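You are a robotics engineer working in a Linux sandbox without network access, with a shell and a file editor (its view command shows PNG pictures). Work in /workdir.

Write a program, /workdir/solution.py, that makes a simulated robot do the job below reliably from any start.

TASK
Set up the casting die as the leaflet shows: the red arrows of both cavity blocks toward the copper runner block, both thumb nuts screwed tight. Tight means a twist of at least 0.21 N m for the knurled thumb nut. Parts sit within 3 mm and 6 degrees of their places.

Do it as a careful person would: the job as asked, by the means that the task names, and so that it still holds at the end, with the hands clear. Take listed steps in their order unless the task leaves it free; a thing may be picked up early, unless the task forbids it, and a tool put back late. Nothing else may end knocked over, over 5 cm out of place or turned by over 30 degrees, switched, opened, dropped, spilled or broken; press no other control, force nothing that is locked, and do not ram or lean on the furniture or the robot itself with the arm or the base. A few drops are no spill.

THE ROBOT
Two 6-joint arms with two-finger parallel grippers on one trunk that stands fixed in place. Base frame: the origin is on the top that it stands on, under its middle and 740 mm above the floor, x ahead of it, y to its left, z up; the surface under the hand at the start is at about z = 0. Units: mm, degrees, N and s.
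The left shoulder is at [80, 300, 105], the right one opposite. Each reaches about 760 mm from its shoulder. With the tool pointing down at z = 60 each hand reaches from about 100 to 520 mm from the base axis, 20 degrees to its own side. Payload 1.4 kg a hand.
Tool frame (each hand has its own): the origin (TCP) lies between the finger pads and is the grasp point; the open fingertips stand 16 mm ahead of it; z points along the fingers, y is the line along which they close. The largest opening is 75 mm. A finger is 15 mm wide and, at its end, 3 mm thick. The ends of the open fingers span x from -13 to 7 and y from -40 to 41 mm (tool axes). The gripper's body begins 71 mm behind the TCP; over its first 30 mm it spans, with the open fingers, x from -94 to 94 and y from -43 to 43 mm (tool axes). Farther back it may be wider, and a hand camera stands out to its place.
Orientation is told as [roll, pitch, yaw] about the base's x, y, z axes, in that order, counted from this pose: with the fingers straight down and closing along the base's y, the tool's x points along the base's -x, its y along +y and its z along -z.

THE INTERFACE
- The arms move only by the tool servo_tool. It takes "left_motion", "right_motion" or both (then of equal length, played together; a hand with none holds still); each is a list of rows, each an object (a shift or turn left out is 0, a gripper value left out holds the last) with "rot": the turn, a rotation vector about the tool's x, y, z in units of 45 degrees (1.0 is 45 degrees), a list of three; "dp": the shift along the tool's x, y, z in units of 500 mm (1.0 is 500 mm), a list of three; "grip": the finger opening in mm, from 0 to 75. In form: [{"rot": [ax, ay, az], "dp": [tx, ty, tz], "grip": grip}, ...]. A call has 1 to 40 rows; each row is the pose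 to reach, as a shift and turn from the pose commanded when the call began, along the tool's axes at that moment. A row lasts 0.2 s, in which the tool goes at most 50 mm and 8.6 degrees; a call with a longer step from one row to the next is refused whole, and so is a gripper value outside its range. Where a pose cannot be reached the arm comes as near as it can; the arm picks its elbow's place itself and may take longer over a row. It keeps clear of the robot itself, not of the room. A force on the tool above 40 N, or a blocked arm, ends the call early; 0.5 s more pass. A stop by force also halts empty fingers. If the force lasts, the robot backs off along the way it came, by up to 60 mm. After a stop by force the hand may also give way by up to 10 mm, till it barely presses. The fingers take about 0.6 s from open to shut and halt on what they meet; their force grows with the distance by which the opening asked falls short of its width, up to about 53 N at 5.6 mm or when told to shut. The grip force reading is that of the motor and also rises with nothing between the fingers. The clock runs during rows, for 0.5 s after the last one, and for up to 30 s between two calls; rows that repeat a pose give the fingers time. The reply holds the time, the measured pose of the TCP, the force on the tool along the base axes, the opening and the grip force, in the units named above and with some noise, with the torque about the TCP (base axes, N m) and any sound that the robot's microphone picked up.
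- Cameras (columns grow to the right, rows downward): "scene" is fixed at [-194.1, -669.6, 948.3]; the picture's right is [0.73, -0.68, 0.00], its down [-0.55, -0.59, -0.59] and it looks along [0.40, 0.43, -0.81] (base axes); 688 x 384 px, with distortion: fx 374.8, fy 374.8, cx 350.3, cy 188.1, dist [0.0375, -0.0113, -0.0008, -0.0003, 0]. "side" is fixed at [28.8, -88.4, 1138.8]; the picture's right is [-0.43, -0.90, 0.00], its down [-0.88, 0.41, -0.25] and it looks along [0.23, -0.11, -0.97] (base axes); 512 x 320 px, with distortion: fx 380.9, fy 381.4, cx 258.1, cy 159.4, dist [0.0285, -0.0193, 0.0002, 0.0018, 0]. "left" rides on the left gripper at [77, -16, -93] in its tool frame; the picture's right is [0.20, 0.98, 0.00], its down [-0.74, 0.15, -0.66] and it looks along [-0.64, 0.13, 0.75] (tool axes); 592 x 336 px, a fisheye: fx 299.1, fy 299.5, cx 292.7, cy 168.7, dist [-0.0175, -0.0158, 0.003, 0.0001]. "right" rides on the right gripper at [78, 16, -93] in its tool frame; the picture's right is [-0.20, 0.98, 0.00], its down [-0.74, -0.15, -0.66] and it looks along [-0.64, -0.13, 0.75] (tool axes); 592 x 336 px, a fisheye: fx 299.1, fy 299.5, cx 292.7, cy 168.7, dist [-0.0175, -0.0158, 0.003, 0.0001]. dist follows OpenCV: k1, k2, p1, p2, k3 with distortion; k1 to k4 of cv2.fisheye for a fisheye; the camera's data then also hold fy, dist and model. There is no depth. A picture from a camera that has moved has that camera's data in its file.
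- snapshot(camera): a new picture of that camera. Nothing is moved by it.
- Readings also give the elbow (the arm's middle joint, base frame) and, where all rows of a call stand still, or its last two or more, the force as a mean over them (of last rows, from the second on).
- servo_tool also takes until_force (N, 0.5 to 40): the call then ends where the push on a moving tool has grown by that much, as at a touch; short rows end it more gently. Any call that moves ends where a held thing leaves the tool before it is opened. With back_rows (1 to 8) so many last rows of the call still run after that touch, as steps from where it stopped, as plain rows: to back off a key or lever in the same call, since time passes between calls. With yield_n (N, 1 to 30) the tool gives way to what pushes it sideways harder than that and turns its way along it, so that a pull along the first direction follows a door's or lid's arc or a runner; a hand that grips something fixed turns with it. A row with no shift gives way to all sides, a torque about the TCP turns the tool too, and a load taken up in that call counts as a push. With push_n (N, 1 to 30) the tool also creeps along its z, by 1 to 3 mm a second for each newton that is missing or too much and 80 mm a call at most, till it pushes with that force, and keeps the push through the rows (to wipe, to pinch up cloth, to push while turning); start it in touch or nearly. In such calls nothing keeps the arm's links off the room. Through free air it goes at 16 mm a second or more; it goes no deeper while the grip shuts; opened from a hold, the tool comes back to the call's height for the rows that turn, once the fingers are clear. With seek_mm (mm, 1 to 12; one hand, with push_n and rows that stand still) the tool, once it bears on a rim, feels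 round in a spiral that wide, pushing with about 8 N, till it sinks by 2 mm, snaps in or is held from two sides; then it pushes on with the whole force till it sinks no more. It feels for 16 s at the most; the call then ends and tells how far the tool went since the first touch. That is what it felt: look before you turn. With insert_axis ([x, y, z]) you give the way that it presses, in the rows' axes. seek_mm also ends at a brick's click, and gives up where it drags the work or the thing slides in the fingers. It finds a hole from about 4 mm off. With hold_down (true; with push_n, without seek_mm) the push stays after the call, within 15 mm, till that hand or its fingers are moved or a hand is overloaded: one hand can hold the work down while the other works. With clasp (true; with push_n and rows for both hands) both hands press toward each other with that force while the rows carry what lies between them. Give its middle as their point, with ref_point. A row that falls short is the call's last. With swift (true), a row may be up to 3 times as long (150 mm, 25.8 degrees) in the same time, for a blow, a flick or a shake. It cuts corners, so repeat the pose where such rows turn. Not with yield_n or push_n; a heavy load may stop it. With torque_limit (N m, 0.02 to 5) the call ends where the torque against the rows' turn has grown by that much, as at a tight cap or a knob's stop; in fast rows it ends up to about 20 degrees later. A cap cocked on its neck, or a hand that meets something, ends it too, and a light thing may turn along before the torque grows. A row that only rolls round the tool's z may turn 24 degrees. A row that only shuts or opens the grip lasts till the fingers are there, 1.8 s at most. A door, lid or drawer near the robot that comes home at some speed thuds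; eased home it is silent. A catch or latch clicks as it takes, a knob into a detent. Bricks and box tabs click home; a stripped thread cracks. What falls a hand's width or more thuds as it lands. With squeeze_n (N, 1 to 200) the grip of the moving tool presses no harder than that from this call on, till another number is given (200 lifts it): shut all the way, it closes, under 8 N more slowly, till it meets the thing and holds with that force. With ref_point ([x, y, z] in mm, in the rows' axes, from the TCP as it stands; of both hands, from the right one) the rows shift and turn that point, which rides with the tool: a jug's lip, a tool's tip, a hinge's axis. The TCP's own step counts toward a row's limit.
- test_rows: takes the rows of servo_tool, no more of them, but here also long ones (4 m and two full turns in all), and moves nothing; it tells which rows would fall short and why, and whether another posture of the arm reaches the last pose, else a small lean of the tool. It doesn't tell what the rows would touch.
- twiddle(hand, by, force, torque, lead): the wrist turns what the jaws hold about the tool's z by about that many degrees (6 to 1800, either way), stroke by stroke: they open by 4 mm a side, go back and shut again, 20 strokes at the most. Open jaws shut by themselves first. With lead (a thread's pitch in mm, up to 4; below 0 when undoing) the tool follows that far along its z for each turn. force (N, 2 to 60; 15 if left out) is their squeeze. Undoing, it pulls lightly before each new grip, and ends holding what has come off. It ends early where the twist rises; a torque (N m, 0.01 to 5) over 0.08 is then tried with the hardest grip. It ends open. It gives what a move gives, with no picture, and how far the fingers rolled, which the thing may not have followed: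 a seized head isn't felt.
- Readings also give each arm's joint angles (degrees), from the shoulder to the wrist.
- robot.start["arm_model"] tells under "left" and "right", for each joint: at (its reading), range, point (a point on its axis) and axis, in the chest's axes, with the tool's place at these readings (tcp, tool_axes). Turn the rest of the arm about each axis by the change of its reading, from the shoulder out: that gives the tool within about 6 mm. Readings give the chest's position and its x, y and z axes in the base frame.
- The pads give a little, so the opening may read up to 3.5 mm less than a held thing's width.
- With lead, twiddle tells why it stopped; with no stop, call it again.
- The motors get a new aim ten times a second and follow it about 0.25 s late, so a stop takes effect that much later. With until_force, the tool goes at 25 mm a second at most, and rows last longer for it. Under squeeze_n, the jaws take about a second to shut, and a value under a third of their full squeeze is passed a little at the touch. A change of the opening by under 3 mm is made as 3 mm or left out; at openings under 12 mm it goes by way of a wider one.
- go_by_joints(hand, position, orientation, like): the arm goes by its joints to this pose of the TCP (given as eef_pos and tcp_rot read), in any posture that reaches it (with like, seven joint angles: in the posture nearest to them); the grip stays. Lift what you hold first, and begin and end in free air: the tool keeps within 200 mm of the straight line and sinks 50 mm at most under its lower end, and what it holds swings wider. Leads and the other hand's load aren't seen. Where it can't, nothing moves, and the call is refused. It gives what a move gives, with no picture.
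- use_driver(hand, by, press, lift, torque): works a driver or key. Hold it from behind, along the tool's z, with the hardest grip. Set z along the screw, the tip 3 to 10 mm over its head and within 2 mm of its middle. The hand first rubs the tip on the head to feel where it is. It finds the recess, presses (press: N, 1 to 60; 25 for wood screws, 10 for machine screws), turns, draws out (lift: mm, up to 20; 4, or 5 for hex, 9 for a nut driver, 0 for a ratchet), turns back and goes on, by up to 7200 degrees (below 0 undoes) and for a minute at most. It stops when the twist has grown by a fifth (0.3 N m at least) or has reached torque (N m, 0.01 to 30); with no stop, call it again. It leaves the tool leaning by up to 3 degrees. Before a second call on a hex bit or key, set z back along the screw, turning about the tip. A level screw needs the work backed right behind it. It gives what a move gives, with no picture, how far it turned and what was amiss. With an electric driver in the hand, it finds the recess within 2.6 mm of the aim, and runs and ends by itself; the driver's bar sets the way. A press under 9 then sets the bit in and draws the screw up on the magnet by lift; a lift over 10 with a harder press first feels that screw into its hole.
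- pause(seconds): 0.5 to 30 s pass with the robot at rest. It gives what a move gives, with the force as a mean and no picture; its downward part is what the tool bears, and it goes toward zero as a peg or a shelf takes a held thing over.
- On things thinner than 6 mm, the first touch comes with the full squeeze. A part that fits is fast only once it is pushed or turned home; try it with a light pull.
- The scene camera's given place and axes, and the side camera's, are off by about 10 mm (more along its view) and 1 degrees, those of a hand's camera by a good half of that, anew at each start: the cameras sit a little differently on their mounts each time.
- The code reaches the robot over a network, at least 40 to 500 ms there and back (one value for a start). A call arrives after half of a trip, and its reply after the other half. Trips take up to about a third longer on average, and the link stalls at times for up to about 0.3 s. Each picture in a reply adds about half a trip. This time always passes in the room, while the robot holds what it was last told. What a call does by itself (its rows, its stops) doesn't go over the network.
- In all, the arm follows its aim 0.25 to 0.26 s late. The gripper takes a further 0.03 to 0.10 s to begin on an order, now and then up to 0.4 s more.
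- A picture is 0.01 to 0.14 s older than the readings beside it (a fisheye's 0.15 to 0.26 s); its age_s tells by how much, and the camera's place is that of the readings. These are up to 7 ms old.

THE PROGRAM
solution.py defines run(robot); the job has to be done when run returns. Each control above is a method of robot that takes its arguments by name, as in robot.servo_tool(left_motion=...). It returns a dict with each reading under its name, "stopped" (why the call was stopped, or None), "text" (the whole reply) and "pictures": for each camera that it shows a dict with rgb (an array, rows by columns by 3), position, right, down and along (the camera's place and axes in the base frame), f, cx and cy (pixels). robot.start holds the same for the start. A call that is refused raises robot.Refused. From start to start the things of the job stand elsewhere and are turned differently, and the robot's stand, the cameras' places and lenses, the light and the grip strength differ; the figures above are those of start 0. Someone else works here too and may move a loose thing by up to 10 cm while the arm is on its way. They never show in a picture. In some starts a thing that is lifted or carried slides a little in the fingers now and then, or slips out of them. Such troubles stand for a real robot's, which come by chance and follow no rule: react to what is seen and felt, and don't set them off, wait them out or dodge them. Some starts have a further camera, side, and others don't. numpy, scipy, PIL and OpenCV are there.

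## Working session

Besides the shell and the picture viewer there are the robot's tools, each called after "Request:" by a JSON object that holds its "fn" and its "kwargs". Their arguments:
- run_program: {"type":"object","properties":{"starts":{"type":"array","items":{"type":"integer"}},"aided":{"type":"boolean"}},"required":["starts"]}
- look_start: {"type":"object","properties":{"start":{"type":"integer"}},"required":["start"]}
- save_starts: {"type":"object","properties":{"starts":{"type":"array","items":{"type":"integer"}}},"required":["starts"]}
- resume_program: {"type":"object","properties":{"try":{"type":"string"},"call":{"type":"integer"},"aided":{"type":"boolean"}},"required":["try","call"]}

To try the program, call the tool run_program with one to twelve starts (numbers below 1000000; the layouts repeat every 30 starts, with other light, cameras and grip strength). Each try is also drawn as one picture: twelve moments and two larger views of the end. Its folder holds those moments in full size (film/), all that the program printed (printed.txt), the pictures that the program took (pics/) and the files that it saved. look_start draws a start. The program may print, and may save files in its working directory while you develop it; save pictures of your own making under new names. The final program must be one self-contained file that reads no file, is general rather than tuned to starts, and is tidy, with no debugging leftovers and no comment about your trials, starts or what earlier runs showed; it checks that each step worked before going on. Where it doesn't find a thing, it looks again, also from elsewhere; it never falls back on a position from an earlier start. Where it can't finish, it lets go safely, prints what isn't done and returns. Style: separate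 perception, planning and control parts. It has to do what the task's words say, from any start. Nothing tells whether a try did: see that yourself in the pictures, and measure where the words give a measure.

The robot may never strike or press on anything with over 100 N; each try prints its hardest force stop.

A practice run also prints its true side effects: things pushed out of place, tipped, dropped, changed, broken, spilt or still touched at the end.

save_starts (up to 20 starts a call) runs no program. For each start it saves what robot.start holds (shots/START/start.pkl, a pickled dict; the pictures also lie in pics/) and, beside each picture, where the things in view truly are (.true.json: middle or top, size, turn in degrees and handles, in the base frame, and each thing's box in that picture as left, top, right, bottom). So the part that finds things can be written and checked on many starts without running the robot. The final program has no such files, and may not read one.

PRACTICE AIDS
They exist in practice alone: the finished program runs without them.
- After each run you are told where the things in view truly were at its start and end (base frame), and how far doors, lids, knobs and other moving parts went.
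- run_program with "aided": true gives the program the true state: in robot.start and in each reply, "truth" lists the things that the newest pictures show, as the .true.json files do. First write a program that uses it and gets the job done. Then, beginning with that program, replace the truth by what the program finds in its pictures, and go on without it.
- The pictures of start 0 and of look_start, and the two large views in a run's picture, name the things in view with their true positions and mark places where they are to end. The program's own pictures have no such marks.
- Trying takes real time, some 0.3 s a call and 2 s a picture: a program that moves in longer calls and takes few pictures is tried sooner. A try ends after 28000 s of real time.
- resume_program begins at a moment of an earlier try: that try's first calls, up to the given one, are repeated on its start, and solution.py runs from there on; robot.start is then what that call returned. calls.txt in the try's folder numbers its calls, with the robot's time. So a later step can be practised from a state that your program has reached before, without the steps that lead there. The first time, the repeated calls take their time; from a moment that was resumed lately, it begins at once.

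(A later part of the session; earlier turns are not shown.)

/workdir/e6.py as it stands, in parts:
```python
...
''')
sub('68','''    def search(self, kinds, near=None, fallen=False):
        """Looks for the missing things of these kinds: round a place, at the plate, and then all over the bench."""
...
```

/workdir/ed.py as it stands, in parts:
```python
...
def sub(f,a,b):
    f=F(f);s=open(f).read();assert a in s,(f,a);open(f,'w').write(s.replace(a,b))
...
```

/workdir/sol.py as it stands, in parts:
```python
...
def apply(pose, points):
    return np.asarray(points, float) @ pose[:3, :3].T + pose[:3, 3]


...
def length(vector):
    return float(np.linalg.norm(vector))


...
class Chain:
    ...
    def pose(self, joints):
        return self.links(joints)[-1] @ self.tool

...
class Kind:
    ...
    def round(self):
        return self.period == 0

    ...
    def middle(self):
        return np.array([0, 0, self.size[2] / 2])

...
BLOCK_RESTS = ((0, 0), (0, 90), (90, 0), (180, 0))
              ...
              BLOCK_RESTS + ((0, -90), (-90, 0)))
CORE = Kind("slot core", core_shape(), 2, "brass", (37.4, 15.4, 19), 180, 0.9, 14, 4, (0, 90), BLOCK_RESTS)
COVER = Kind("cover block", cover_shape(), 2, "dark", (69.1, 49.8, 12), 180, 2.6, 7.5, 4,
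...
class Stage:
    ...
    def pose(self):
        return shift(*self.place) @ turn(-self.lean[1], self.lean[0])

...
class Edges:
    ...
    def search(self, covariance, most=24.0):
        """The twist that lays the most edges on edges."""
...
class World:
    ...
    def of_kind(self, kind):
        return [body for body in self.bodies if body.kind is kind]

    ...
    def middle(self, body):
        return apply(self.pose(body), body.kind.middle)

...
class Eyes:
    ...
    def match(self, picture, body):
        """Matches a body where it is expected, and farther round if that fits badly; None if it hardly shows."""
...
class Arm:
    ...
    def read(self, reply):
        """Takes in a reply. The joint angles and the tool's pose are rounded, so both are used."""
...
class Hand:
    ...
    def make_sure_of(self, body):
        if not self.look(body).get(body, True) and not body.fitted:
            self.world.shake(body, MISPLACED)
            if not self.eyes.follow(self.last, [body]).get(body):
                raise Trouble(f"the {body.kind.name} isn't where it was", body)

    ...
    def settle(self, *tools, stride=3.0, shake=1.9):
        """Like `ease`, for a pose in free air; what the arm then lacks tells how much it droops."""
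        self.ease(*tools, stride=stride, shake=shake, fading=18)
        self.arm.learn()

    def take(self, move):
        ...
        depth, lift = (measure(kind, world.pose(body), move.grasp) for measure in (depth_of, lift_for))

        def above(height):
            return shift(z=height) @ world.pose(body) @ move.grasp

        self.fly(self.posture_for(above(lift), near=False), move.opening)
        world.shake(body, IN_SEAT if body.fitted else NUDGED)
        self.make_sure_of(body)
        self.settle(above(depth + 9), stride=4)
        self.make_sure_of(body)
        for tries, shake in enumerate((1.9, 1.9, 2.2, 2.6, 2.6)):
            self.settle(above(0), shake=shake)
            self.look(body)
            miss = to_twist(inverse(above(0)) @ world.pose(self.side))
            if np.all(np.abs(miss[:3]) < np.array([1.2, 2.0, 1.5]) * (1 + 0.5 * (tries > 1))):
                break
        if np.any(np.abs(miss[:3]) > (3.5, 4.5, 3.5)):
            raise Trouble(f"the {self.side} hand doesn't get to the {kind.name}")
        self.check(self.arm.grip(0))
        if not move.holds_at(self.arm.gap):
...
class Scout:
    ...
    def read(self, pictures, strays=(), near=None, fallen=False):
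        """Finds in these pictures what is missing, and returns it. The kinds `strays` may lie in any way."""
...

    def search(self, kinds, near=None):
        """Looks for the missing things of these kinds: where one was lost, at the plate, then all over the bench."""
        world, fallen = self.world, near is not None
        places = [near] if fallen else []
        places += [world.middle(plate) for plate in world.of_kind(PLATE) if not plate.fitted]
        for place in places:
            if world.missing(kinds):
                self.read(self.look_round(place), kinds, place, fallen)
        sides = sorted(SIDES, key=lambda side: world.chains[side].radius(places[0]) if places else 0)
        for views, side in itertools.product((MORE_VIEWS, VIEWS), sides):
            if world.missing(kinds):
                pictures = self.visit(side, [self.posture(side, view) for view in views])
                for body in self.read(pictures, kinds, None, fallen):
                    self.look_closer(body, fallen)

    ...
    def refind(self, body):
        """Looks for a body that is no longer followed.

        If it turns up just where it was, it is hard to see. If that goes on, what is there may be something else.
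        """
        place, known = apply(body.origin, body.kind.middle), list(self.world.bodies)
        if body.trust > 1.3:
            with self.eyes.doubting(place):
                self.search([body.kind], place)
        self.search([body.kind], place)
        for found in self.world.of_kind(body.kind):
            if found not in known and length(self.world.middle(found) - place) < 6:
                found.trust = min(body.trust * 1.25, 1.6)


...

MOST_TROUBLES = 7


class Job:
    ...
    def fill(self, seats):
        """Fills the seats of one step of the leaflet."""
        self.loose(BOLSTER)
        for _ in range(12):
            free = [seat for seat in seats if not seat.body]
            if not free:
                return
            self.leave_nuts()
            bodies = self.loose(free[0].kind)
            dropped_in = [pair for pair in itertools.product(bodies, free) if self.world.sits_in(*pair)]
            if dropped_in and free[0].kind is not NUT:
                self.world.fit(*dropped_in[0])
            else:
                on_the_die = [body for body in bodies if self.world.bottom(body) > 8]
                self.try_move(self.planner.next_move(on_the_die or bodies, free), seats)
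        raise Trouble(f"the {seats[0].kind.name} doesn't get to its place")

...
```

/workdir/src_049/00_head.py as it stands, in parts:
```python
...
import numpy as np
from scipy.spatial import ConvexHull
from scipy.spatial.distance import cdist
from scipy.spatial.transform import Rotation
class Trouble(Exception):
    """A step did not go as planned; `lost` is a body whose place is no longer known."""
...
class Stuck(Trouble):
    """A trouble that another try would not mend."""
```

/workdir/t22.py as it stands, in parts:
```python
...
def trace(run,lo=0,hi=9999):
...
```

```bash
cd /workdir; cat src/32_match.py; cat src/50_space.py
```

```text
# ======================================================================================
# Perception: matching a shape to a picture's edges
# ======================================================================================


def narrow_down(merits, covariance):
    """The best of a cloud of guesses round zero, which each of the merit functions narrows down in turn."""
    random, size = np.random.default_rng(0), len(covariance)
    stiffness = np.linalg.inv(covariance)
    guesses = random.normal(size=(1200, size)) @ np.linalg.cholesky(covariance).T
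    for merit in merits:
        best = guesses[np.argsort(0.004 * ((guesses @ stiffness) * guesses).sum(axis=1) - merit(guesses))[:50]]
        scatter = np.linalg.cholesky(0.5 * np.cov(best.T) + 1e-4 * covariance)
        guesses = np.vstack([best, np.repeat(best, 15, axis=0) + random.normal(size=(750, size)) @ scatter.T])
    return best[0]


@dataclass
class Match:
    """A shape's pose in the camera's frame, and how well the picture bears it out."""
    view: np.ndarray
    information: np.ndarray
    pull: np.ndarray
    support: float
    seen: float
    pixels: np.ndarray           # where its edge points are
    worth: float                 # about how many independent edge points that is


class Edges:
    """The edges of a shape that a picture shows, and how they move with the shape's pose."""

    def __init__(self, picture, shape, view, blockers):
        self.picture = picture
        points, tangents = shape.edges(inverse(view)[:3, 3])
        total = len(points)
        seen = picture.shows(picture.project(apply(view, points)))
        for other, other_view in blockers:
            if seen.any():
                relative = apply(inverse(other_view) @ view, points[seen])
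                seen[seen] = ~other.hides(relative, inverse(other_view)[:3, 3], grown=-0.3)
        points, tangents = points[seen], tangents[seen]
        self.count, self.seen = len(points), len(points) / max(total, 1)
        self.pixels = picture.project(apply(view, points))
        moved = [picture.project(apply(view, points + step)) for step in np.eye(3) * 0.1]
        slopes = (np.stack(moved, axis=2) - self.pixels[..., None]) * 10
        along = np.einsum("nij,nj->ni", slopes, tangents)
        stretch = np.linalg.norm(along, axis=1) + 1e-9
        self.along = along / stretch[:, None]
        self.across = self.along[:, ::-1] * (1, -1)
        gradient = np.einsum("ni,nij->nj", self.across, slopes)
        self.jacobian = np.hstack([gradient, np.cross(points, gradient) * RAD])
        self.tolerance = np.hypot(0.62, 0.22 * np.linalg.norm(gradient, axis=1))
        self.worth = np.clip(stretch * 2.5 / 4, 0, 1)

    def profiles(self, image, steps, offsets=0.0):
        across = (np.reshape(offsets, (-1, 1)) + steps)[..., None] * self.across[:, None]
        return sum(self.picture.sample(image, (self.pixels + k * self.along)[:, None] + across, cv2.INTER_CUBIC)
                   for k in (-1, 0, 1)) / 3

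    def strengths(self, reach):
        """How much each place across each edge looks like an edge, in half pixels."""
        steps = np.arange(-np.ceil(reach) - 1, np.ceil(reach) + 1.25, 0.5)
        profile = self.profiles(self.picture.tone, steps)
        contrast = np.linalg.norm(profile[:, 2:] - profile[:, :-2], axis=2) / 3 ** 0.5
        peaks = (contrast[:, 1:-1] >= contrast[:, 2:]) & (contrast[:, 1:-1] > contrast[:, :-2])
        return steps[2:-2], np.where(peaks, contrast[:, 1:-1] ** 2 / (contrast[:, 1:-1] ** 2 + 6.0 ** 2), 0)

    def nearest(self, reach):
        """The offset and the strength of the likeliest edge; it is centred in linear light."""
        steps, strengths = self.strengths(reach)
        best = (strengths * np.exp(-0.5 * (steps / (0.6 * reach)) ** 2)).argmax(axis=1)
        offsets, fine = steps[best], np.arange(-2.5, 2.75, 0.5)
        profile = self.profiles(self.picture.light, fine, offsets)
        rise = profile[:, 2:] - profile[:, :-2]
        rise = np.maximum((rise * rise[:, 4:5]).sum(axis=2), 0) ** 2
        centre = np.zeros(self.count)
        for _ in range(3):
            weights = rise * np.exp(-0.5 * ((fine[1:-1] - centre[:, None]) / 1.3) ** 2)
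            centre = weights @ fine[1:-1] / (weights.sum(axis=1) + 1e-20)
        return offsets + centre, strengths[np.arange(self.count), best]

    def spread(self, covariance):
        """How many pixels the edges may be off."""
        return np.sqrt(np.percentile(np.einsum("ni,ij,nj->n", self.jacobian, covariance, self.jacobian), 90))

    def search(self, covariance, most=24.0):
        """The twist that lays the most edges on edges."""
        reach = min(most, 3 * self.spread(covariance) + 2)
        steps, strengths = self.strengths(reach)

        def merit(tolerance, guesses):
            near = np.exp(-0.5 * ((steps[:, None] - steps) / tolerance) ** 2)
            scores = np.pad((strengths[:, :, None] * near.astype(np.float32)).max(axis=1), ((0, 0), (1, 1)))
            places = np.round((guesses @ self.jacobian.T - steps[0]) * 2 + 1).astype(int).clip(0, len(steps) + 1)
            return scores[np.arange(self.count), places] @ self.worth / self.worth.sum()

        tolerances = np.geomspace(max(reach / 5, 1.0), 0.7, 5)
        return narrow_down([partial(merit, tolerance) for tolerance in tolerances], covariance)


def match_shape(picture, shape, expected, covariance, blockers=(), start=None, within=None):
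    """Fits a shape that is expected at a pose in the camera's frame; None if too little of it shows.

    With `start` no search is needed; `within` says that the outline is right to so many pixels.
    """
    covariance = covariance + np.eye(6) * 1e-4
    view = expected if start is None else start
    edges = Edges(picture, shape, view, blockers)
    if edges.count < 12:
        return None
    stiffness = np.linalg.inv(covariance)
    doubt = covariance
    if within:
        doubt = np.linalg.inv(stiffness + edges.jacobian.T @ edges.jacobian / edges.count / within ** 2)
    if start is None and edges.spread(doubt) > 0.9:
        view = view @ from_twist(edges.search(doubt))
    for reach in (3.0, 2.0, 2.0):
        edges = Edges(picture, shape, view, blockers)
        if edges.count < 12:
            return None
        offsets, strengths = edges.nearest(reach)
        prior, step = to_twist(inverse(view) @ expected), np.zeros(6)
        for _ in range(4):
            misfit = offsets - edges.jacobian @ step
            weights = edges.worth * strengths / (1 + (misfit / (reach / 4)) ** 2) ** 2
            weights = weights / edges.tolerance ** 2 / (1 + weights.sum() / 150)
            information = edges.jacobian.T @ (edges.jacobian * weights[:, None])
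            pull = edges.jacobian.T @ (weights * offsets)
            step = np.linalg.solve(information + stiffness, pull + stiffness @ prior)
        view = view @ from_twist(step)
    support = (strengths * np.exp(-0.5 * (misfit / edges.tolerance) ** 2)) @ edges.worth / edges.worth.sum()
    return Match(view, information, pull - information @ step, support, edges.seen, edges.pixels, edges.worth.sum())
# ======================================================================================
# Planning: free space
# ======================================================================================

MAST = mast_shape()
ROOMY = 25.0
LINK_RADIUS = 42.0
LINK_FLANKS = LINK_RADIUS * np.array([[1, 0, 0], [0, 1, 0], [0, -1, 0], [0, 0, -1]])
HIGH_POSTURE = np.array([0.0, -5, 85, 80, 90, 0])


def raised(joints, share):
    return joints + (HIGH_POSTURE - joints) * share * np.array([0, 1, 1, 1, 1, 0])


def distance_between(shape, pose, other, other_pose):
    relative = inverse(other_pose) @ pose
    return min(other.nearest(apply(relative, shape.probes), ROOMY),
               shape.nearest(apply(inverse(relative), other.probes), ROOMY))


class Space:
    """What stands in one arm's way at the moment."""

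    def __init__(self, world, bench, side, without=None, parked=None):
        """The body `without` is left out; with `parked`, the other arm is taken to be in its posture there."""
        self.world, self.bench, self.side, self.chain = world, bench, side, world.chains[side]
        self.things = [(body.kind.shape, world.pose(body))
                       for body in world.bodies if body.parent != side and body is not without]
        other = opposite(side)
        posture = parked[other] if parked else world.postures[other][0]
        self.things.append((hand_shape(OPEN), world.true_forward(other, posture)[0]))
        self.other_spine = world.chains[other].spine(posture)
        self.middles = np.array([apply(pose, np.mean(shape.bounds, axis=0)) for shape, pose in self.things])
        self.radii = np.array([length(np.ptp(shape.bounds, axis=0)) / 2 for shape, _ in self.things])

    def room_of(self, shape, pose):
        """How far a shape is from everything but the bench's top."""
        points = apply(pose, shape.probes)
        room = min(self.world.trunk.nearest(points, ROOMY), self.bench.room(points),
                   cdist(points[::3], self.other_spine).min() - LINK_RADIUS)
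        for index in np.flatnonzero(cdist(self.middles, points[::3]).min(axis=1) < self.radii + ROOMY):
            room = min(room, distance_between(shape, pose, *self.things[index]))
        return room

    def room(self, joints, gap, load=None):
        """The room round the arm, its hand and its load (a shape and its pose in the hand), and the room below them."""
        tool = self.world.true_forward(self.side, joints)[0]
        spine, hand = self.chain.spine(joints), hand_shape(2 * round(gap / 2))
        flanks = (spine[2:, None] + LINK_FLANKS).reshape(-1, 3)
        room = min(self.bench.room(flanks), cdist(spine, self.other_spine).min() - 2 * LINK_RADIUS,
                   MAST.nearest(spine, 2 * LINK_RADIUS) - LINK_RADIUS + 10)
        below = np.inf
        for shape, pose in [(hand, tool)] + ([(load[0], tool @ load[1])] if load else []):
            room = min(room, self.room_of(shape, pose),
                       shape.nearest(apply(inverse(pose), spine[:7]), 2 * LINK_RADIUS) - LINK_RADIUS + 12)
            below = min(below, apply(pose, shape.corners)[:, 2].min())
        return room, below

    def room_along(self, corners, gap, load, enough):
        """The least room on the straight ways between postures; near both ends less is needed."""
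        path = np.vstack([corners[:1]] + [self.chain.steps(a, b, 22) for a, b in zip(corners, corners[1:])])
        places = np.array([self.chain.pose(joints)[:3, 3] for joints in path])
        turned = np.minimum(np.abs(path - path[0]).max(axis=1), np.abs(path - path[-1]).max(axis=1))
        away = np.maximum(cdist(places, places[[0, -1]]).min(axis=1), turned)
        least = ROOMY
        for index in np.random.default_rng(0).permutation(np.arange(1, len(path) - 1)):
            least = min(least, min(self.room(path[index], gap, load)) + max(0, 16 - away[index] / 3))
            if least < enough:
                break
        return least

    def route(self, start, end, gap, load=None, passes=None):
        """Postures that lead from one to another in free air, the lowest way first; None if there is none.

        `passes` tells whether the robot would go by such postures.
        """
        best_room, best, refusals = -np.inf, [], 0

        def detours():
            yield []
            for shares in sorted(itertools.product((0.12, 0.3, 0.6, 1.0), repeat=2), key=sum):
                yield [raised(start, shares[0]), raised(end, shares[1])]
            random = np.random.default_rng(0)
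            for count in range(500):
                first, along, last = random.random(3)
                corners = np.array([raised(start, first), raised(start + (end - start) * along, 1), raised(end, last)])
                if count > 60 and count % 3 and len(best) == 3:
                    corners = best
                sizes = random.choice((0, 0.3, 1), (3, 1)) * (15, 15, 15, 10, 5, 40)
                yield np.clip(corners + random.normal(size=(3, 6)) * sizes, *(self.chain.limits + (6, -6)).T)

        for detour in detours():
            if len(detour) == 3 and len(best) < 3 and best_room <= 3:
                best_room = -np.inf
            room = self.room_along([start, *detour, end], gap, load, best_room)
            if room > max(best_room, 3) and passes and not passes([*detour, end]):
                refusals += 1
            elif room > best_room:
                best_room, best = room, detour
            if best_room > 18 or (best_room > 12 and len(detour) > 2) or refusals > 30:
                break
        return [*best, end] if best_room > 3 else None
```

```bash
cd /workdir; export OMP_NUM_THREADS=1; cat src/60_arm.py; ls -la --time-style=full-iso runs/049_start188/{trace.txt,calls.txt,printed.txt,ck_t2145.pkl,film.png} runs/049_start192/{trace.txt,calls.txt} runs/049_start205/{trace.txt,calls.txt}; free -g; df -h /workdir | tail -1
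```

```text
# ======================================================================================
# Control: one arm
# ======================================================================================

DITHER = np.array([0.55, 1.25, -1.05, 0.7, 0.9, 0.85])
DROOP = np.array([0.0, 0.22, 0.15, 0, 0, 0])
STIFFNESS = np.array([80, 80, 80, 10, 10, 10]) * RAD    # N m a degree
JOINT_FRICTION_TORQUE = 0.06                            # what the reading shows of it in a roll, N m
FULL_SQUEEZE = 200
MOST_ROWS = 40
DOWN = np.array([0.0, 0.0, -1.0])


class Arm:
    """Plays joint paths through servo_tool and keeps track of what was commanded.

    `aim` is the last command and `goal` the readings that it was meant to bring about. They differ
    by how far the joints give way to the load's `weight`, to a `push`, and by their `droop`.
    After a move that fell short the arm is `adrift`: its last command is known only roughly.
    """

    def __init__(self, robot, side):
        self.robot, self.side = robot, side
        self.chain = Chain(robot.start, side)
        self.read(robot.start)
        self.aim, self.goal, self.droop = self.joints.copy(), self.joints.copy(), DROOP.copy()
        self.push, self.adrift = np.zeros(3), False
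        self.tested = []
        self.bear(0.0)

    def call(self, control, **arguments):
        try:
            self.read(getattr(self.robot, control)(**arguments))
        except self.robot.Refused as refusal:
            self.goal = self.joints.copy()
            raise Trouble(f"a move of the {self.side} arm was refused: {refusal}") from refusal

    def read(self, reply):
        """Takes in a reply. The joint angles and the tool's pose are rounded, so both are used."""
        joints = np.array(reply[f"{self.side}_joint angles"])[MOVING_JOINTS]
        self.reading = shift(*reply[f"{self.side}_eef_pos"])
        self.reading[:3, :3] = Rotation.from_euler("xyz", reply[f"{self.side}_tcp_rot"], degrees=True).as_matrix()
        self.reading = self.reading @ TOOL_DOWN
        pose, twists = self.chain.forward(joints)
        weights = np.array([0.5, 0.5, 0.5, 1, 1, 1])
        design = np.vstack([adjoint(inverse(pose)) @ twists * weights[:, None], np.eye(6)])
        misfit = np.concatenate([to_twist(inverse(pose) @ self.reading) * weights, np.zeros(6)])
        self.joints = joints + np.linalg.lstsq(design, misfit, rcond=None)[0]
        self.gap, self.squeeze = reply[f"{self.side}_finger_gap"], reply[f"{self.side}_finger_force"]
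        self.torque, self.reply = reply[f"{self.side}_ft_torque"], reply

    @property
    def posture(self):
        """The joint angles, and how far each trails its command."""
        return self.joints.copy(), self.goal - self.joints

    def bear(self, weight, point=(0, 0, 0)):
        """Tells about what the load weighs, and where its foot is in the tool's frame."""
        self.weight, self.weight_doubt, self.point = weight, (0.3 * weight) ** 2, point

    def give(self, joints, force):
        """How far the joints give way to a force on the load."""
        pose, twists = self.chain.forward(joints)
        moments = twists[:3] / RAD + np.cross(twists[3:].T, apply(pose, self.point)).T
        return force @ moments / 1000 / STIFFNESS

    def command_for(self, joints, push):
        return joints - self.droop + self.give(joints, push - self.weight * DOWN)

    def learn(self):
        """Puts what the arm lacks after coming to rest in free air down to its load and its droop."""
        lack, pattern = self.joints - self.goal, self.give(self.joints, DOWN)
        gain = pattern / (0.25 * FRICTION_LAG) ** 2
        self.weight_doubt /= 1 + self.weight_doubt * gain @ pattern
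        more = self.weight_doubt * gain @ lack
        self.weight += more
        self.droop += 0.2 * (lack - more * pattern)

    def jump(self, joints):
        """Goes by go_by_joints, after which the commanded pose is known again."""
        aim = joints - DROOP + self.give(joints, -self.weight * DOWN)
        target = self.chain.pose(aim)
        angles = Rotation.from_matrix((target @ TOOL_DOWN)[:3, :3]).as_euler("xyz", degrees=True)
        self.call("go_by_joints", hand=self.side, position=target[:3, 3].tolist(), orientation=angles.tolist(),
                  like=np.insert(aim, 2, 0.0).tolist())
        self.aim, self.goal, self.droop = aim, np.array(joints), DROOP.copy()
        self.push, self.adrift = np.zeros(3), False

    def realign(self):
        """To be called in free air. That a command was cut short may show only in where the arm comes to rest."""
        slack = FRICTION_LAG + 1.1 + 0.4 * np.abs(self.give(self.goal, self.weight * DOWN))
        if self.adrift or np.any(np.abs(self.joints - self.goal) > slack) or np.abs(self.droop - DROOP).max() > 0.55:
            with contextlib.suppress(Trouble):
                self.jump(self.goal)

    def rows(self, path, grip=None):
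        start, twists = inverse(self.chain.pose(self.aim)), [np.zeros(6)]
        for joints in path:
            twist = to_twist(start @ self.chain.pose(joints))
            if length(twist[3:] - twists[-1][3:]) > 180:
                twist[3:] *= 1 - 360 / length(twist[3:])
            twists.append(twist)
        extra = {} if grip is None else {"grip": float(np.clip(grip, 0, OPEN))}
        return [{"dp": (twist[:3] / 500).tolist(), "rot": (twist[3:] / 45).tolist(), **extra} for twist in twists[1:]]

    def near_itself(self, joints):
        """Whether the robot's guard against meeting itself may be in the way at a posture."""
        place = self.chain.pose(joints)[:2, 3]
        return joints[2] > 112 or length(place) < 200 or length(place - self.chain.foot[:2] * (1, -1)) < 330

    def test(self, path):
        """The indices of the rows that would fall short, and whether the last one can't be reached at all."""
        if not any(map(self.near_itself, path)):
            return [], False
        picked = np.unique(np.linspace(0, len(path) - 1, MOST_ROWS).round().astype(int))
        text = self.robot.test_rows(**{f"{self.side}_motion": self.rows(np.array(path)[picked])})["text"]
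        short = re.search(r"short: row ([\d, ]+)", text)
        return [picked[int(number) - 1] for number in re.findall(r"\d+", short[1])] if short else [], "no clear" in text

    def known_hampering(self, joints, gap):
        """What the guard is known to cost at a posture with the fingers this far open, or None."""
        costs = (cost for other, width, cost in self.tested
                 if np.abs(other - joints).max() < 1.5 and abs(width - gap) < 4)
        return next(costs, None) if self.near_itself(joints) else 0.0

    def hampering(self, joints):
        """What the guard costs at a posture with the fingers as they are: 0, some if it cuts the tremor, or inf."""
        cost = self.known_hampering(joints, self.gap)
        if cost is None:
            way = [raised(self.aim, 0.5), *np.linspace(raised(self.aim, 1), raised(joints, 1), 12),
                   *(raised(joints, share) for share in (0.7, 0.4, 0.2, 0.1))]
            wide, narrow = ([joints + size * DITHER, joints, joints - size * DITHER, joints] for size in (2.5, 1.1))
            short, barred = self.test([self.command_for(row, np.zeros(3)) for row in way + narrow + wide])
            astray = short and short[0] < len(way) - 3
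            cost = np.inf if barred or (short and not astray and short[0] < len(way + narrow)) else 2.0 * bool(short)
            self.tested.append((joints, self.gap, cost))
        return cost

    def play(self, path, grip=None, **options):
        """Commands these postures, one a row unless that is too far; returns whether all of them were played."""
        path = [joints for start, end in zip([self.aim, *path], path) for joints in self.chain.steps(start, end, 49)]
        for first in range(0, len(path), MOST_ROWS):
            piece = path[first:first + MOST_ROWS]
            self.call("servo_tool", **{f"{self.side}_motion": self.rows(piece, grip)}, **options)
            if self.reply["stopped"]:
                self.aim, self.goal = self.joints.copy(), self.joints.copy()
                return False
            if "out of reach" in self.reply["text"]:
                self.aim, self.goal, self.adrift = self.command_for(self.joints, self.push), self.joints.copy(), True
                raise Barred(f"the {self.side} arm fell short of a pose")
            self.aim = np.array(piece[-1])
        return True

    def play_any(self, paths, goal, push, grip, **options):
        """Plays the first of these paths to a goal that the robot would finish."""
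        for path in paths:
            short, barred = self.test(path)
            if barred:
                break
            if not short:
                self.goal, self.push = np.array(goal), np.array(push, float)
                return self.play(path, grip, **options)
        raise Barred(f"the {self.side} arm would meet the robot itself")

    def path_by(self, corners, push=(0, 0, 0), stride=30):
        """The commands for going briskly by these postures; each joint is led by as much as friction holds it."""
        path = []
        for start, end in zip([self.goal, *corners], corners):
            lead = np.clip((end - start) / 0.5, -1, 1) * FRICTION_LAG * 0.9
            path += [self.command_for(joints, np.array(push)) + lead for joints in self.chain.steps(start, end, stride)]
        return path + path[-1:] * 4

    def travel(self, corners, grip=None, push=(0, 0, 0), stride=30):
        return self.play_any([self.path_by(corners, push, stride)], corners[-1], push, grip)

    def creep(self, corners, stride=2.5, shake=1.7, fading=12, push=(0, 0, 0), stay=0, grip=None, **options):
        """Goes slowly by these postures while a small tremor, which fades at the end, undoes the friction.

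        Meanwhile the push changes to `push`; then the tremor goes on for `stay` rows.
        """
        path, goal = [], [self.goal, *corners][-1]
        for start, end in zip([self.goal, *corners], corners):
            path += list(self.chain.steps(start, end, stride))
        path += [goal] * max(int(length(self.push - push) / 1.5) + 1 - len(path), 0)
        path = [self.command_for(*row) for row in zip(path, np.linspace(self.push, push, len(path) + 1)[1:])]
        still = np.zeros(3 if 0 < fading < 8 else 1)
        sizes = np.concatenate([np.full(len(path) + stay, shake), np.linspace(shake, 0.6, fading), still])
        path += path[-1:] * (len(sizes) - len(path))
        signs = (-1) ** np.arange(len(sizes))
        tremors = (np.outer(np.minimum(sizes, most) * signs, DITHER) for most in (shake, 1.3, 0.8, 0))
        return self.play_any((path + tremor for tremor in tremors), goal, push, grip, **options)

    def grip(self, opening, squeeze=FULL_SQUEEZE):
        return self.play([self.aim] * 2, opening, squeeze_n=squeeze)
-rw-r--r-- 1 agent agent   49586 1970-01-01 00:00:00.000000000 +0000 runs/049_start188/calls.txt
-rw-r--r-- 1 agent agent 1297206 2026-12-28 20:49:10.013203270 +0000 runs/049_start188/ck_t2145.pkl
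-rw-r--r-- 1 agent agent 1367915 1970-01-01 00:00:00.000000000 +0000 runs/049_start188/film.png
-rw-r--r-- 1 agent agent      59 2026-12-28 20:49:10.006472662 +0000 runs/049_start188/printed.txt
-rw-r--r-- 1 agent agent   13023 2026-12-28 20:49:10.006472662 +0000 runs/049_start188/trace.txt
-rw-r--r-- 1 agent agent   80567 1970-01-01 00:00:00.000000000 +0000 runs/049_start192/calls.txt
-rw-r--r-- 1 agent agent   18844 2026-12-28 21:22:05.127872578 +0000 runs/049_start192/trace.txt
-rw-r--r-- 1 agent agent  296526 1970-01-01 00:00:00.000000000 +0000 runs/049_start205/calls.txt
-rw-r--r-- 1 agent agent   50330 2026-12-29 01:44:50.037951515 +0000 runs/049_start205/trace.txt
               total        used        free      shared  buff/cache   available
Mem:               3           0           3           0           0           3
Swap:              0           0           0
/dev/vda        252G   33G   49G  40% /
```

```bash
cd /workdir; cat src/64_fitting.py; grep -n cdist src/*.py | cut -c1-170; cat src/39_bench.py; grep -h "isn't seen in the hand" runs/04[5-9]*/trace.txt | sed 's/^[0-9]* //' | sort | uniq -c;  grep -h "isn't where it was" runs/04[3-79]*/trace.txt | sed 's/^[0-9]* //' | sort | uniq -c
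```

```text
# ======================================================================================
# Control: fitting a part into the die
# ======================================================================================

JOSTLED = np.array([0.3, 0.3, 0, 0, 0, 0.15])
AIMS_BEYOND = (0, 0, 2.5, -2.5, 0, 4, -4, 0)    # for each attempt; a seat's distance is what a picture tells worst


class Fitting:
    """Brings the part that a hand holds into its seat."""

    def __init__(self, hand, move):
        self.hand, self.world, self.body, self.seat, self.spin = hand, hand.world, move.body, move.seat, move.spin
        self.die, self.bias = self.world.die, np.zeros(2)

    @property
    def frame(self):
        return shift(*self.bias) @ self.world.goal_of(self.seat)

    def tool_for(self, pose):
        return self.hand.holding(self.frame @ pose @ self.spin)

    def offset(self):
        """The twist by which the part is off its seat."""
        return to_twist(inverse(self.frame) @ self.world.pose(self.body) @ inverse(self.spin))

    def hover_for(self, stages):
        first = stages[0]
        x = self.seat.lane[-1][0] or first.place[0]
        return Stage((x, first.place[1], self.seat.lane[-1][2]), first.lean).pose

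    def ways(self):
        """The variants of the seat's stages that the arm can play, the roomiest first."""
        hand, rated = self.hand, []
        space = Space(self.world, hand.bench, hand.side)
        for variant in self.seat.variants:
            for share in (1.0, 0.6, 0.0):
                stages = [stage.mapped(variant, share) for stage in self.seat.stages]
                postures = [self.world.solve(hand.side, self.tool_for(pose), hand.arm.goal, margin=3.5)
                            for pose in (self.hover_for(stages), stages[0].pose)]
                if all(joints is not None for joints in postures):
                    room = min(*space.room(postures[1], hand.arm.gap), 8)
                    if room > 1 or not share:
                        rated.append((30 * share + room + min(hand.arm.chain.slack(postures[0]), 15) / 3, stages))
                        break
        return [stages for _, stages in sorted(rated, key=lambda pair: -pair[0])[:4]]

    def approach(self):
        hand = self.hand
        hand.fly(hand.posture_for(self.tool_for(shift(*self.seat.lane[0])), near=False))
        self.world.shake(self.die, JOSTLED)
        hand.see_load(self.die)
        hand.settle(*(self.tool_for(shift(*point)) for point in self.seat.lane[:-1]), stride=4)

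    def attempt(self, stages):
        """One try at the fit; returns whether the part went in."""
        hand, hover = self.hand, self.hover_for(stages)
        hand.ease(self.tool_for(shift(*self.seat.lane[-1])), stride=3, fading=0)
        for _ in range(3):
            hand.settle(self.tool_for(hover))
            hand.see_load(self.die)
            if np.all(np.abs(self.offset() - to_twist(hover))[:3] < (1.2, 1.2, 2.5)):
                break
        for stage in stages:
            hand.ease(self.tool_for(stage.pose), push=self.frame[:3, :3] @ stage.push, stay=stage.stay, stride=2,
                      fading=2 * (stage is stages[-1]))
            if stage is stages[-1]:
                hand.see_load(self.die)
            if self.offset()[2] > stage.ceiling:
                return False
        return length(self.offset()[:2]) < 3

    def insert(self):
        self.approach()
        sight = (self.frame - self.world.camera(self.hand.side)[0])[:2, 3]
        for beyond, stages in zip(AIMS_BEYOND, itertools.cycle(self.ways())):
            self.bias = beyond * sight / length(sight)
            with contextlib.suppress(Barred):
                if self.attempt(stages):
                    return
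        raise Trouble(f"the {self.body.kind.name} doesn't go in")

    def let_go(self):
        height = self.offset()[2] if self.body.kind is NUT else 0.0
        self.bias = np.zeros(2)
        self.hand.release()
        self.world.fit(self.body, self.seat, height)

    def leave(self):
        """Lets go and draws back; returns whether the part is seen in its place."""
        hand, out = self.hand, self.tool_for(shift(z=self.seat.lane[0][2]))
        self.let_go()
        hand.ease(out, stride=4, fading=2)
        return hand.look(self.body).get(self.body, True)
src/00_head.py:22:from scipy.spatial.distance import cdist
src/50_space.py:41:                   cdist(points[::3], self.other_spine).min() - LINK_RADIUS)
src/50_space.py:42:        for index in np.flatnonzero(cdist(self.middles, points[::3]).min(axis=1) < self.radii + ROOMY):
src/50_space.py:51:        room = min(self.bench.room(flanks), cdist(spine, self.other_spine).min() - 2 * LINK_RADIUS,
src/50_space.py:65:        away = np.maximum(cdist(places, places[[0, -1]]).min(axis=1), turned)
src/52_planner.py:262:        room = cdist(places, others[:, :2]).min(axis=1) - reach
src/52_planner.py:347:        gaps = {other: cdist(*(apply(self.world.pose(each), each.kind.shape.probes) for each in (body, other))).min()
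class Bench:
    """A map of where the bench's wood shows, and of where something stands that is not followed."""

    CELL = 10.0

    def __init__(self):
        self.xs, self.ys = np.arange(-250, 850, self.CELL), np.arange(-1100, 1100, self.CELL)
        self.cells = np.stack(np.meshgrid(self.xs, self.ys, [0.0], indexing="ij"), axis=-1)[:, :, 0]
        self.wood = np.zeros(self.cells.shape[:2], bool)
        self.other, self.top = np.zeros_like(self.wood), np.zeros_like(self.wood)
        self.heights = np.zeros(self.wood.shape)
        self.ahead, self.right, self.left = 450.0, -420.0, 420.0

    def forget(self):
        self.wood[:] = self.other[:] = False

    def take(self, picture, eyes):
        camera = inverse(eyes.world.camera(picture.side)[0])
        covered = picture.blind | eyes.covered(picture, eyes.world.bodies)
        covered = cv2.dilate(covered.astype(np.uint8), np.ones((3, 3))) > 0
        wood = cv2.medianBlur(picture.colours(picture.grey)["wood"].astype(np.uint8), 5) > 0
        points = apply(camera, self.cells)
        pixels = picture.project(points)
        seen = (np.linalg.norm(points, axis=2) < 620) & ~picture.lookup(covered, pixels)
        self.wood |= seen & picture.lookup(wood, pixels)
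        self.other |= seen & ~picture.lookup(wood, pixels)
        self.top = cv2.morphologyEx(self.wood.astype(np.uint8), cv2.MORPH_OPEN, np.ones((3, 3))) > 0
        if self.top.any():
            x, y, _ = self.cells[self.top].T
            self.ahead = max(np.percentile(x, 99.5), 450)
            self.right, self.left = min(np.percentile(y, 0.3), -420), max(np.percentile(y, 99.7), 420)

    def find_clutter(self, world):
        """Gives what is neither wood nor followed a height; the wider it is, the higher it may be.

        Its front may lean back, but its sides are taken to be upright.
        """
        clutter = self.other & ~self.wood
        for foot, reach in [(chain.foot, (60, 125)) for chain in world.chains.values()] + [(np.zeros(3), (70, 70))]:
            clutter &= np.any(np.abs(self.cells - foot)[..., :2] > reach, axis=2)
        clutter[self.xs < 100] = False
        clutter = cv2.morphologyEx(clutter.astype(np.uint8), cv2.MORPH_OPEN, np.ones((2, 2)))
        clutter = cv2.morphologyEx(clutter, cv2.MORPH_CLOSE, np.ones((4, 4))) * (clutter | ~self.top)
        depth = cv2.distanceTransform(clutter, cv2.DIST_L2, 3) * self.CELL
        depth = np.where(self.cells[..., 0] > 400, cv2.dilate(depth, np.ones((1, 25))), depth)
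        self.heights = np.where(clutter, np.minimum(10 + 2.2 * depth, 330), 0)

    def index(self, points):
        return tuple(np.round((points[..., axis] - values[0]) / self.CELL).astype(int).clip(0, len(values) - 1)
                     for axis, values in enumerate((self.xs, self.ys)))

    def room(self, points):
        """How far points are from the walls behind and beside the bench, and from unknown things on it."""
        heights = self.heights[self.index(points)]
        over = np.where(heights > 0, points[:, 2] - heights, np.inf)
        return min(over.min(), self.ahead - points[:, 0].max() + 10, points[:, 1].min() - self.right + 10,
                   self.left - points[:, 1].max() + 10)

    def bare(self, radius):
        """The places round which the wood shows for so far."""
        wood = cv2.morphologyEx(self.wood.astype(np.uint8), cv2.MORPH_CLOSE, np.ones((2, 2)))
        return self.cells[cv2.distanceTransform(wood, cv2.DIST_L2, 3) * self.CELL > radius]
      1 TROUBLE the guide pillar isn't seen in the hand
      2 TROUBLE the thick washer isn't seen in the hand
      6 TROUBLE the cavity block isn't where it was
      3 TROUBLE the copper runner block isn't where it was
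      5 TROUBLE the cover block isn't where it was
      3 TROUBLE the pouring cone isn't where it was
      7 TROUBLE the slot core isn't where it was
```

```bash
cd /workdir; python3 - <<'E'
import glob,re,collections,numpy as np
S=collections.defaultdict(list);H=collections.defaultdict(list)
for f in sorted(glob.glob('runs/04[3-79]*/trace.txt')):
    if '049_start205' in f: continue
    L=open(f).read().split('\n');kind=None
    for i,l in enumerate(L):
        m=re.match(r'\d+ TAKE (.*?) (left|right)',l)
        if m: kind=m[1];k=0;continue
        m=re.match(r'\s+\d+ look \d+ / \d+ ([\d.]+)/([\d.]+)(.*)',l)
        if m and kind:
            k+=1
            if k<=2 and 'w 0.0' in l: S[kind].append(float(m[1]))
            elif 'w 0.0' not in l: H[kind].append(float(m[1]))
        if "isn't where" in l or "isn't seen" in l: print(f[5:18],l[:50],'|',L[i-1][:40].strip(),'|',next((x.strip()[:90] for x in L[i+1:i+12] if 'READ' in x and '[(' in x),''),'|',next((x[-24:] for x in L[:i][::-1] if 'TAKE' in x),''))
for k in S: print(k,len(S[k]),np.percentile(S[k],[0,1,3,10,50]).round(2),np.percentile(H[k],[0,1,3,10,50]).round(2))
E
sed -n '/def add/,/def shake/p' src/34_world.py | head -90; sed -n '/^class Body/,/^class /p' src/34_world.py
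```

```text
043_start60/t 1543 TROUBLE the cover block isn't where it was | 1543 look 1 / 2 0.03/0.97 MISS  gap 70 | 1550 READ 3 False [('cover block', '[186.5 111.5 6.0]', 0)] | .4 seat [277.9 75.6 0.0]
043_start62/t 507 TROUBLE the copper runner block isn't where it | 507 look 1 / 2 0.01/1.00 MISS  gap 48. | 513 READ 3 False [('copper runner block', '[445.2 292.1 19.0]', 0)] | relay [499.5 246.8 -0.0]
043_start72/t 876 TROUBLE the cavity block isn't where it was | 876 look 1 / 2 0.02/1.00 MISS  gap 69. | 897 READ 3 False [('cavity block', '[196.1 359.4 10.0]', 0)] | relay [140.4 403.5 -0.0]
043_start74/t 786 TROUBLE the slot core isn't where it was | 786 look 3 / 4 0.05/1.00 MISS  gap 35. | 792 READ 3 False [('slot core', '[462.7 -207.4 9.5]', 0)] |  seat [479.7 -276.9 0.0]
043_start87/t 146 TROUBLE the copper runner block isn't where it | 146 look 1 / 2 0.04/1.00 MISS  gap 48. | 154 READ 3 False [('copper runner block', '[183.2 443.9 19.0]', 0)] |  seat [270.5 406.7 -0.0]
043_start94/t 1493 TROUBLE the pouring cone isn't where it was | 1493 look 0 / 1 0.35/1.00 MISS  gap 61 | 1520 READ 3 False [('pouring cone', '[65.0 209.8 17.3]', 62)] | 4 relay [49.2 211.0 7.8]
043_start94/t 1541 TROUBLE the pouring cone isn't where it was | 1541 look 0 / 1 0.23/1.00 MISS  gap 61 | 1558 READ 3 True [('pouring cone', '[63.7 208.0 19.8]', 62)] | 4 relay [49.0 209.6 8.9]
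043_start94/t 1564 TROUBLE the pouring cone isn't where it was | 1564 look 0 / 1 0.23/1.00 MISS  gap 61 | 1580 READ 3 True [('pouring cone', '[64.8 210.8 16.6]', 62)] |  relay [47.7 207.8 11.4]
045_start100/ 1032 TROUBLE the cover block isn't where it was | 1032 look 1 / 2 0.21/1.00 MISS  gap 69 | 1039 READ 3 False [('cover block', '[338.4 114.3 6.1]', 0)] | 0 seat [345.5 128.8 0.1]
045_start100/ 1057 TROUBLE the cover block isn't where it was | 1057 look 1 / 2 0.29/0.88 MISS  gap 69 | 1064 READ 3 False [('cover block', '[307.8 86.5 6.0]', 0)] | 0 seat [338.4 114.3 0.1]
045_start100/ 1116 TROUBLE the cover block isn't where it was | 1116 look 1 / 2 0.32/0.90 MISS  gap 60 | 1123 READ 3 False [('cover block', '[313.7 109.8 6.1]', 0)] | 6 seat [307.3 84.8 -0.0]
045_start108/ 244 TROUBLE the cavity block isn't where it was | 244 look 2 / 3 0.07/1.00 MISS  gap 69. | 250 READ 3 False [('cavity block', '[456.9 -510.3 10.0]', 0)] | seat [396.1 -470.2 -0.1]
045_start109/ 108 TROUBLE the copper runner block isn't where it | 108 look 3 / 4 0.01/1.00 MISS  gap 48. | 122 READ 3 False [('copper runner block', '[166.3 188.3 19.0]', 0)] |  seat [261.3 218.2 -0.1]
045_start113/ 490 TROUBLE the slot core isn't where it was | 490 look 2 / 3 0.27/1.00 MISS  gap 35. | 496 READ 3 True [('slot core', '[351.8 -250.9 8.8]', 87)] |  seat [352.2 -249.2 0.0]
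045_start124/ 314 TROUBLE the cavity block isn't where it was | 314 look 0 / 1 0.03/0.99 MISS  gap 69. | 321 READ 3 False [('cavity block', '[344.2 59.4 10.0]', 0)] |  seat [323.6 126.0 -0.1]
045_start98/t 224 TROUBLE the cavity block isn't where it was | 224 look 2 / 3 0.05/1.00 MISS  gap 69. | 241 READ 3 False [('cavity block', '[197.8 512.8 10.0]', 0)] |  seat [127.6 441.4 -0.0]
047_start122/ 1423 TROUBLE the slot core isn't where it was | 1423 look 5 / 6 0.01/1.00 MISS  gap 57 | 1430 READ 3 False [('slot core', '[211.5 21.8 9.5]', 0)] | .8 seat [273.5 48.7 0.2]
047_start130/ 1402 TROUBLE the slot core isn't where it was | 1402 look 3 / 4 0.38/1.00 MISS  gap 35 | 1408 READ 3 False [('slot core', '[378.2 -302.0 9.5]', 0)] |  seat [378.6 -302.3 0.1]
047_start130/ 1559 TROUBLE the slot core isn't where it was | 1559 look 0 / 1 0.01/1.00 MISS  gap 57 | 1577 READ 2 False [('slot core', '[-59.5 282.0 9.5]', 0)] | .1 seat [-2.6 224.0 0.0]
047_start138/ 464 TROUBLE the cavity block isn't where it was | 464 look 0 / 1 0.03/1.00 MISS  gap 69. | 484 READ 3 False [('cavity block', '[123.1 106.8 10.0]', 0)] |  seat [174.9 168.7 -0.0]
049_start188/ 2145 TROUBLE the thick washer isn't seen in the ha | 2145 look 6 / 7 0.33/0.45 0.58/0.41 MI |  | seat [464.8 -255.0 -0.0]
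049_start195/ 774 TROUBLE the cavity block isn't where it was | 774 look 3 / 4 0.03/1.00 MISS  gap 69. | 781 READ 3 True [('cavity block', '[323.4 67.0 10.0]', 0)] |  seat [271.5 104.3 -0.0]
049_start196/ 2008 TROUBLE the cover block isn't where it was | 2008 look 4 / 5 0.01/1.00 MISS  gap 69 | 2014 READ 3 True [('cover block', '[272.7 32.4 6.0]', 0)] | 8 seat [229.0 -33.1 0.0]
049_start200/ 820 TROUBLE the slot core isn't where it was | 820 look 1 / 2 0.01/1.00 MISS  gap 57. | 839 READ 3 True [('slot core', '[-3.8 515.0 9.5]', 0)] | .9 seat [51.0 488.3 0.1]
copper runner block 113 [0.01 0.01 0.4  0.49 0.63] [0.45 0.5  0.51 0.56 0.67]
cavity block 222 [0.02 0.03 0.48 0.56 0.65] [0.46 0.49 0.54 0.58 0.67]
slot core 234 [0.01 0.02 0.42 0.49 0.61] [0.52 0.56 0.59 0.64 0.76]
cover block 260 [0.01 0.26 0.52 0.58 0.66] [0.45 0.52 0.56 0.61 0.69]
guide pillar 180 [0.38 0.39 0.42 0.46 0.56] [0.33 0.37 0.39 0.47 0.58]
clamp plate 84 [0.66 0.68 0.71 0.74 0.81] [0.61 0.65 0.67 0.71 0.82]
sprue bush 116 [0.43 0.44 0.47 0.52 0.61] [0.53 0.58 0.64 0.67 0.76]
pouring cone 94 [0.23 0.23 0.35 0.59 0.73] [0.44 0.46 0.49 0.53 0.62]
thick washer 168 [0.39 0.44 0.46 0.5  0.57] [0.33 0.43 0.45 0.5  0.64]
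thumb nut 158 [0.44 0.45 0.46 0.52 0.58] [0.47 0.54 0.57 0.59 0.66]
    def add(self, kind, pose, parent=None, deviation=ON_BENCH):
        body = Body(kind, self.allot(0, 1))
        self.bodies.append(body)
        self.put(body, pose, parent, deviation)
        return body

    def put(self, body, pose, parent=None, deviation=ON_BENCH, axes=None):
        """Starts a body afresh at a pose in the base frame; `deviation` is along the base's axes or `axes`."""
        body.parent, body.origin = parent, inverse(self.frame(parent)[0]) @ pose
        self.reset(body.slot, 0, doubt_about(body.kind, pose, deviation, axes))

    @contextlib.contextmanager
    def supposing(self):
        """What is learnt in here is forgotten afterwards."""
        kept = self.mean.copy(), self.covariance.copy(), dict(self.postures), list(self.bodies)
        yield
        self.mean, self.covariance, self.postures, self.bodies = kept

    def shake(self, body, deviation):
class Body:
    """A thing whose pose is followed. It rests on the bench (no parent), on a body or in a hand (a side)."""

    def __init__(self, kind, slot):
        self.kind, self.slot = kind, slot
        self.parent, self.origin = None, np.eye(4)
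        self.fitted = False
        self.arrow_votes = 0
        self.trust = 1.0         # grows when it was missed in vain; then less support will do


class World:
```

```bash
cd /workdir; export OMP_NUM_THREADS=1; cat > e1.py <<'E'
from ed import *
sub('00',"from scipy.spatial import ConvexHull\n","from scipy.spatial import ConvexHull, KDTree\n")
sub('52',"room = cdist(places, others[:, :2]).min(axis=1) - reach","room = KDTree(others[:, :2]).query(places)[0] - reach")
sub('52',"""        gaps = {other: cdist(*(apply(self.world.pose(each), each.kind.shape.probes) for each in (body, other))).min()
""","""        surface = KDTree(apply(self.world.pose(body), body.kind.shape.probes))
        gaps = {other: surface.query(apply(self.world.pose(other), other.kind.shape.probes))[0].min()
""")
sub('24',"""0.9, 14, 4, (0, 90), BLOCK_RESTS)""","""0.9, 14, 4, (0, 90), BLOCK_RESTS[:3])""")
sub('34',"""        self.fitted = False
""","""        self.fitted = False
        self.handled = False     # once it has been, it may have toppled
""")
sub('62',"""        self.settle(above(depth + 9), stride=4)
        self.make_sure_of(body)
""","""        self.settle(above(depth + 9), stride=4)
        self.make_sure_of(body)
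        body.handled = True
""")
sub('68',"""    def search(self, kinds, near=None):""","""    def search(self, kinds, near=None, fallen=False):""")
sub('68',"""        world, fallen = self.world, near is not None
        places = [near] if fallen else []
""","""        world, places = self.world, [] if near is None else [near]
""")
sub('68',"""                self.search([body.kind], place)
        self.search([body.kind], place)
        for found in self.world.of_kind(body.kind):
            if found not in known and length(self.world.middle(found) - place) < 6:
                found.trust = min(body.trust * 1.25, 1.6)""","""                self.search([body.kind], place, fallen)
        self.search([body.kind], place, fallen)
        for found in (found for found in self.world.of_kind(body.kind) if found not in known):
            found.handled = body.handled
            if length(self.world.middle(found) - place) < 6:
                found.trust = min(body.trust * 1.25, 1.6)""")
sub('68',"""        if body.trust > 1.3:
""","""        fallen = body.handled or body.trust > 1
        if body.trust > 1.3:
""")
sub('70',"""        for _ in range(12):
            free =""","""        for _ in range(MOST_MOVES):
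            free =""")
sub('70',"""        raise Trouble(f"the {seats[0].kind.name} doesn't get to its place")""","""        raise Stuck(f"the {seats[0].kind.name} doesn't get to its place")""")
sub('70',"MOST_TROUBLES = 7\n","MOST_TROUBLES = 7    # in one step\nMOST_MOVES = 16      # in one step, from one trouble to the next\n")
E
python3 e1.py; python3 build.py; python3 lint.py | grep -v foreign; cat src/66_screwing.py; sed -n 1,14p src/00_head.py
```

```text
undefined set()
unused {'run'}
attrs never read set()
long 0 lines 3162
# ======================================================================================
# Control: screwing a nut down
# ======================================================================================

THREAD_PITCH = 1.25
ROLL_STEP = 7.0
ROUND_NUT = NUT.size[0] + 14        # the opening in which the fingers come and go
LIGHT_SQUEEZE, HARD_SQUEEZE = 11, 46
TIGHT, SURELY_TIGHT = 0.21, 0.32    # N m


class Screwing:
    """Turns a nut that is on its stud, stroke by stroke.

    The pads slip round the nut at about 0.01 N m for each newton of squeeze, so they act as a clutch.
    """

    def __init__(self, hand, seat):
        self.hand, self.arm, self.world, self.seat, self.nut = hand, hand.arm, hand.world, seat, seat.body
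        self.twist = 0.0

    @property
    def frame(self):
        return self.world.goal_of(self.seat)

    @property
    def height(self):
        return (inverse(self.frame) @ self.world.pose(self.nut))[2, 3]

    def tool_for(self, yaw, lift=0.0):
        return self.frame @ shift(z=self.height + lift - 2) @ grasp_of(NUT, yaw, 0)

    def sweep(self):
        """The yaws and postures of the longest clockwise stroke round the nut."""
        side, space = self.hand.side, Space(self.world, self.hand.bench, self.hand.side, self.nut)
        ahead = self.arm.chain.bearing(self.frame[:3, 3]) - yaw_of(self.frame)
        runs = [[]]
        for yaw in ahead + np.arange(128, -129, -ROLL_STEP):
            joints = self.world.solve(side, self.tool_for(yaw), runs[-1][-1][1] if runs[-1] else None, margin=5)
            if joints is not None and space.room(joints, ROUND_NUT)[0] > 3 and self.arm.hampering(joints) < np.inf:
                runs[-1].append((yaw, joints))
            else:
                runs.append([])
        longest = max(runs, key=len)
        if len(longest) < 5:
            raise Trouble(f"the {side} hand has no room to turn the nut")
        return [yaw for yaw, _ in longest], [joints for _, joints in longest]

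    @property
    def at_nut(self):
        return length((self.world.pose(self.hand.side) - self.tool_for(0))[:3, 3]) < 12

    def look(self):
        self.world.shake(self.nut, np.array([0, 0, 1.0, 0, 0, 0]))
        self.hand.look(self.nut)

    def reach(self):
        """Brings the open fingers round the nut."""
        self.hand.open_to(ROUND_NUT)
        yaws, _ = self.sweep()
        yaw = yaws[len(yaws) // 2]
        self.hand.fly(self.hand.posture_for(self.tool_for(yaw, 36), near=False), ROUND_NUT)
        self.look()
        self.hand.settle(self.tool_for(yaw, 22))
        self.look()
        self.hand.settle(self.tool_for(yaw))

    def leave(self):
        if self.at_nut:
            self.hand.ease(shift(z=36) @ self.world.pose(self.hand.side), stride=4, fading=2)

    def wind_back(self):
        """Turns the open hand to the start of a stroke; returns the stroke's postures."""
        _, postures = self.sweep()
        nearest = np.abs(np.array(postures) - self.arm.goal).max(axis=1).argmin()
        self.hand.check(self.arm.travel(postures[nearest::-1], stride=6.1 * ROLL_STEP))
        self.hand.settle()
        self.look()
        return postures

    def turn(self, postures):
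        """Turns through these postures; returns the twist that is felt at the end, or None if the pads let go."""
        finished = self.arm.travel(postures[1:], push=DOWN, stride=6.1 * ROLL_STEP)
        self.hand.sync()
        if not finished:
            return None
        lag = self.arm.goal - self.arm.joints + self.arm.give(self.arm.goal, DOWN)
        by_lag = STIFFNESS * lag @ (postures[-1] - postures[-2]) / ROLL_STEP
        return (by_lag + self.arm.torque[2] - JOINT_FRICTION_TORQUE) / 2

    def let_go(self):
        self.hand.check(self.arm.grip(NUT.size[0] + 11))

    def stroke(self):
        """One light stroke; returns how far that takes a free nut down."""
        postures = self.wind_back()
        self.hand.check(self.arm.grip(0, LIGHT_SQUEEZE))
        self.turn(postures)
        self.let_go()
        return (len(postures) - 1) * ROLL_STEP / 360 * THREAD_PITCH

    def run_down(self):
        """Runs the nut down to just above its washer."""
        spare = self.height + 6
        while self.height > 2.1:
            spare -= self.stroke()
            if spare < 0:
                raise Trouble("the nut doesn't run down")

    def snug(self):
        self.look()
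        left = self.height + 0.6
        while left > 0:
            left -= self.stroke()

    def tighten(self):
        """Turns with a hard grip till a firm twist is felt twice."""
        felt = []
        for squeeze in (HARD_SQUEEZE,) * 3 + (FULL_SQUEEZE,) * 3:
            postures = self.wind_back()
            self.hand.check(self.arm.grip(0, squeeze))
            for first in range(0, len(postures) - 3, 3):
                twist = self.turn(postures[first:first + 4])
                if twist is None:
                    break
                felt.append(twist)
                self.twist = sorted([0.0] + felt[-4:])[-2]
                if self.twist > SURELY_TIGHT:
                    break
            self.let_go()
            if self.twist > SURELY_TIGHT:
                return
        if self.twist < TIGHT:
            raise Trouble("the nut doesn't get tight")
"""Sets up the casting die as the leaflet shows, with two soft-jointed arms and their hand cameras.

The file has these parts:
  geometry    poses and twists
  models      the shapes of the parts and of the hand, the arm's kinematics
  perception  finding things in pictures; one filter that holds their places and the arms' errors
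  planning    grasps, free paths and places to put a part down
  control     moving the arms in spite of their friction, gripping, fitting and screwing
  job         the leaflet's steps, each one checked

Units are mm, degrees and N. Poses are 4 x 4 matrices; a twist is a shift and a rotation vector.
"""
import contextlib
import itertools
```

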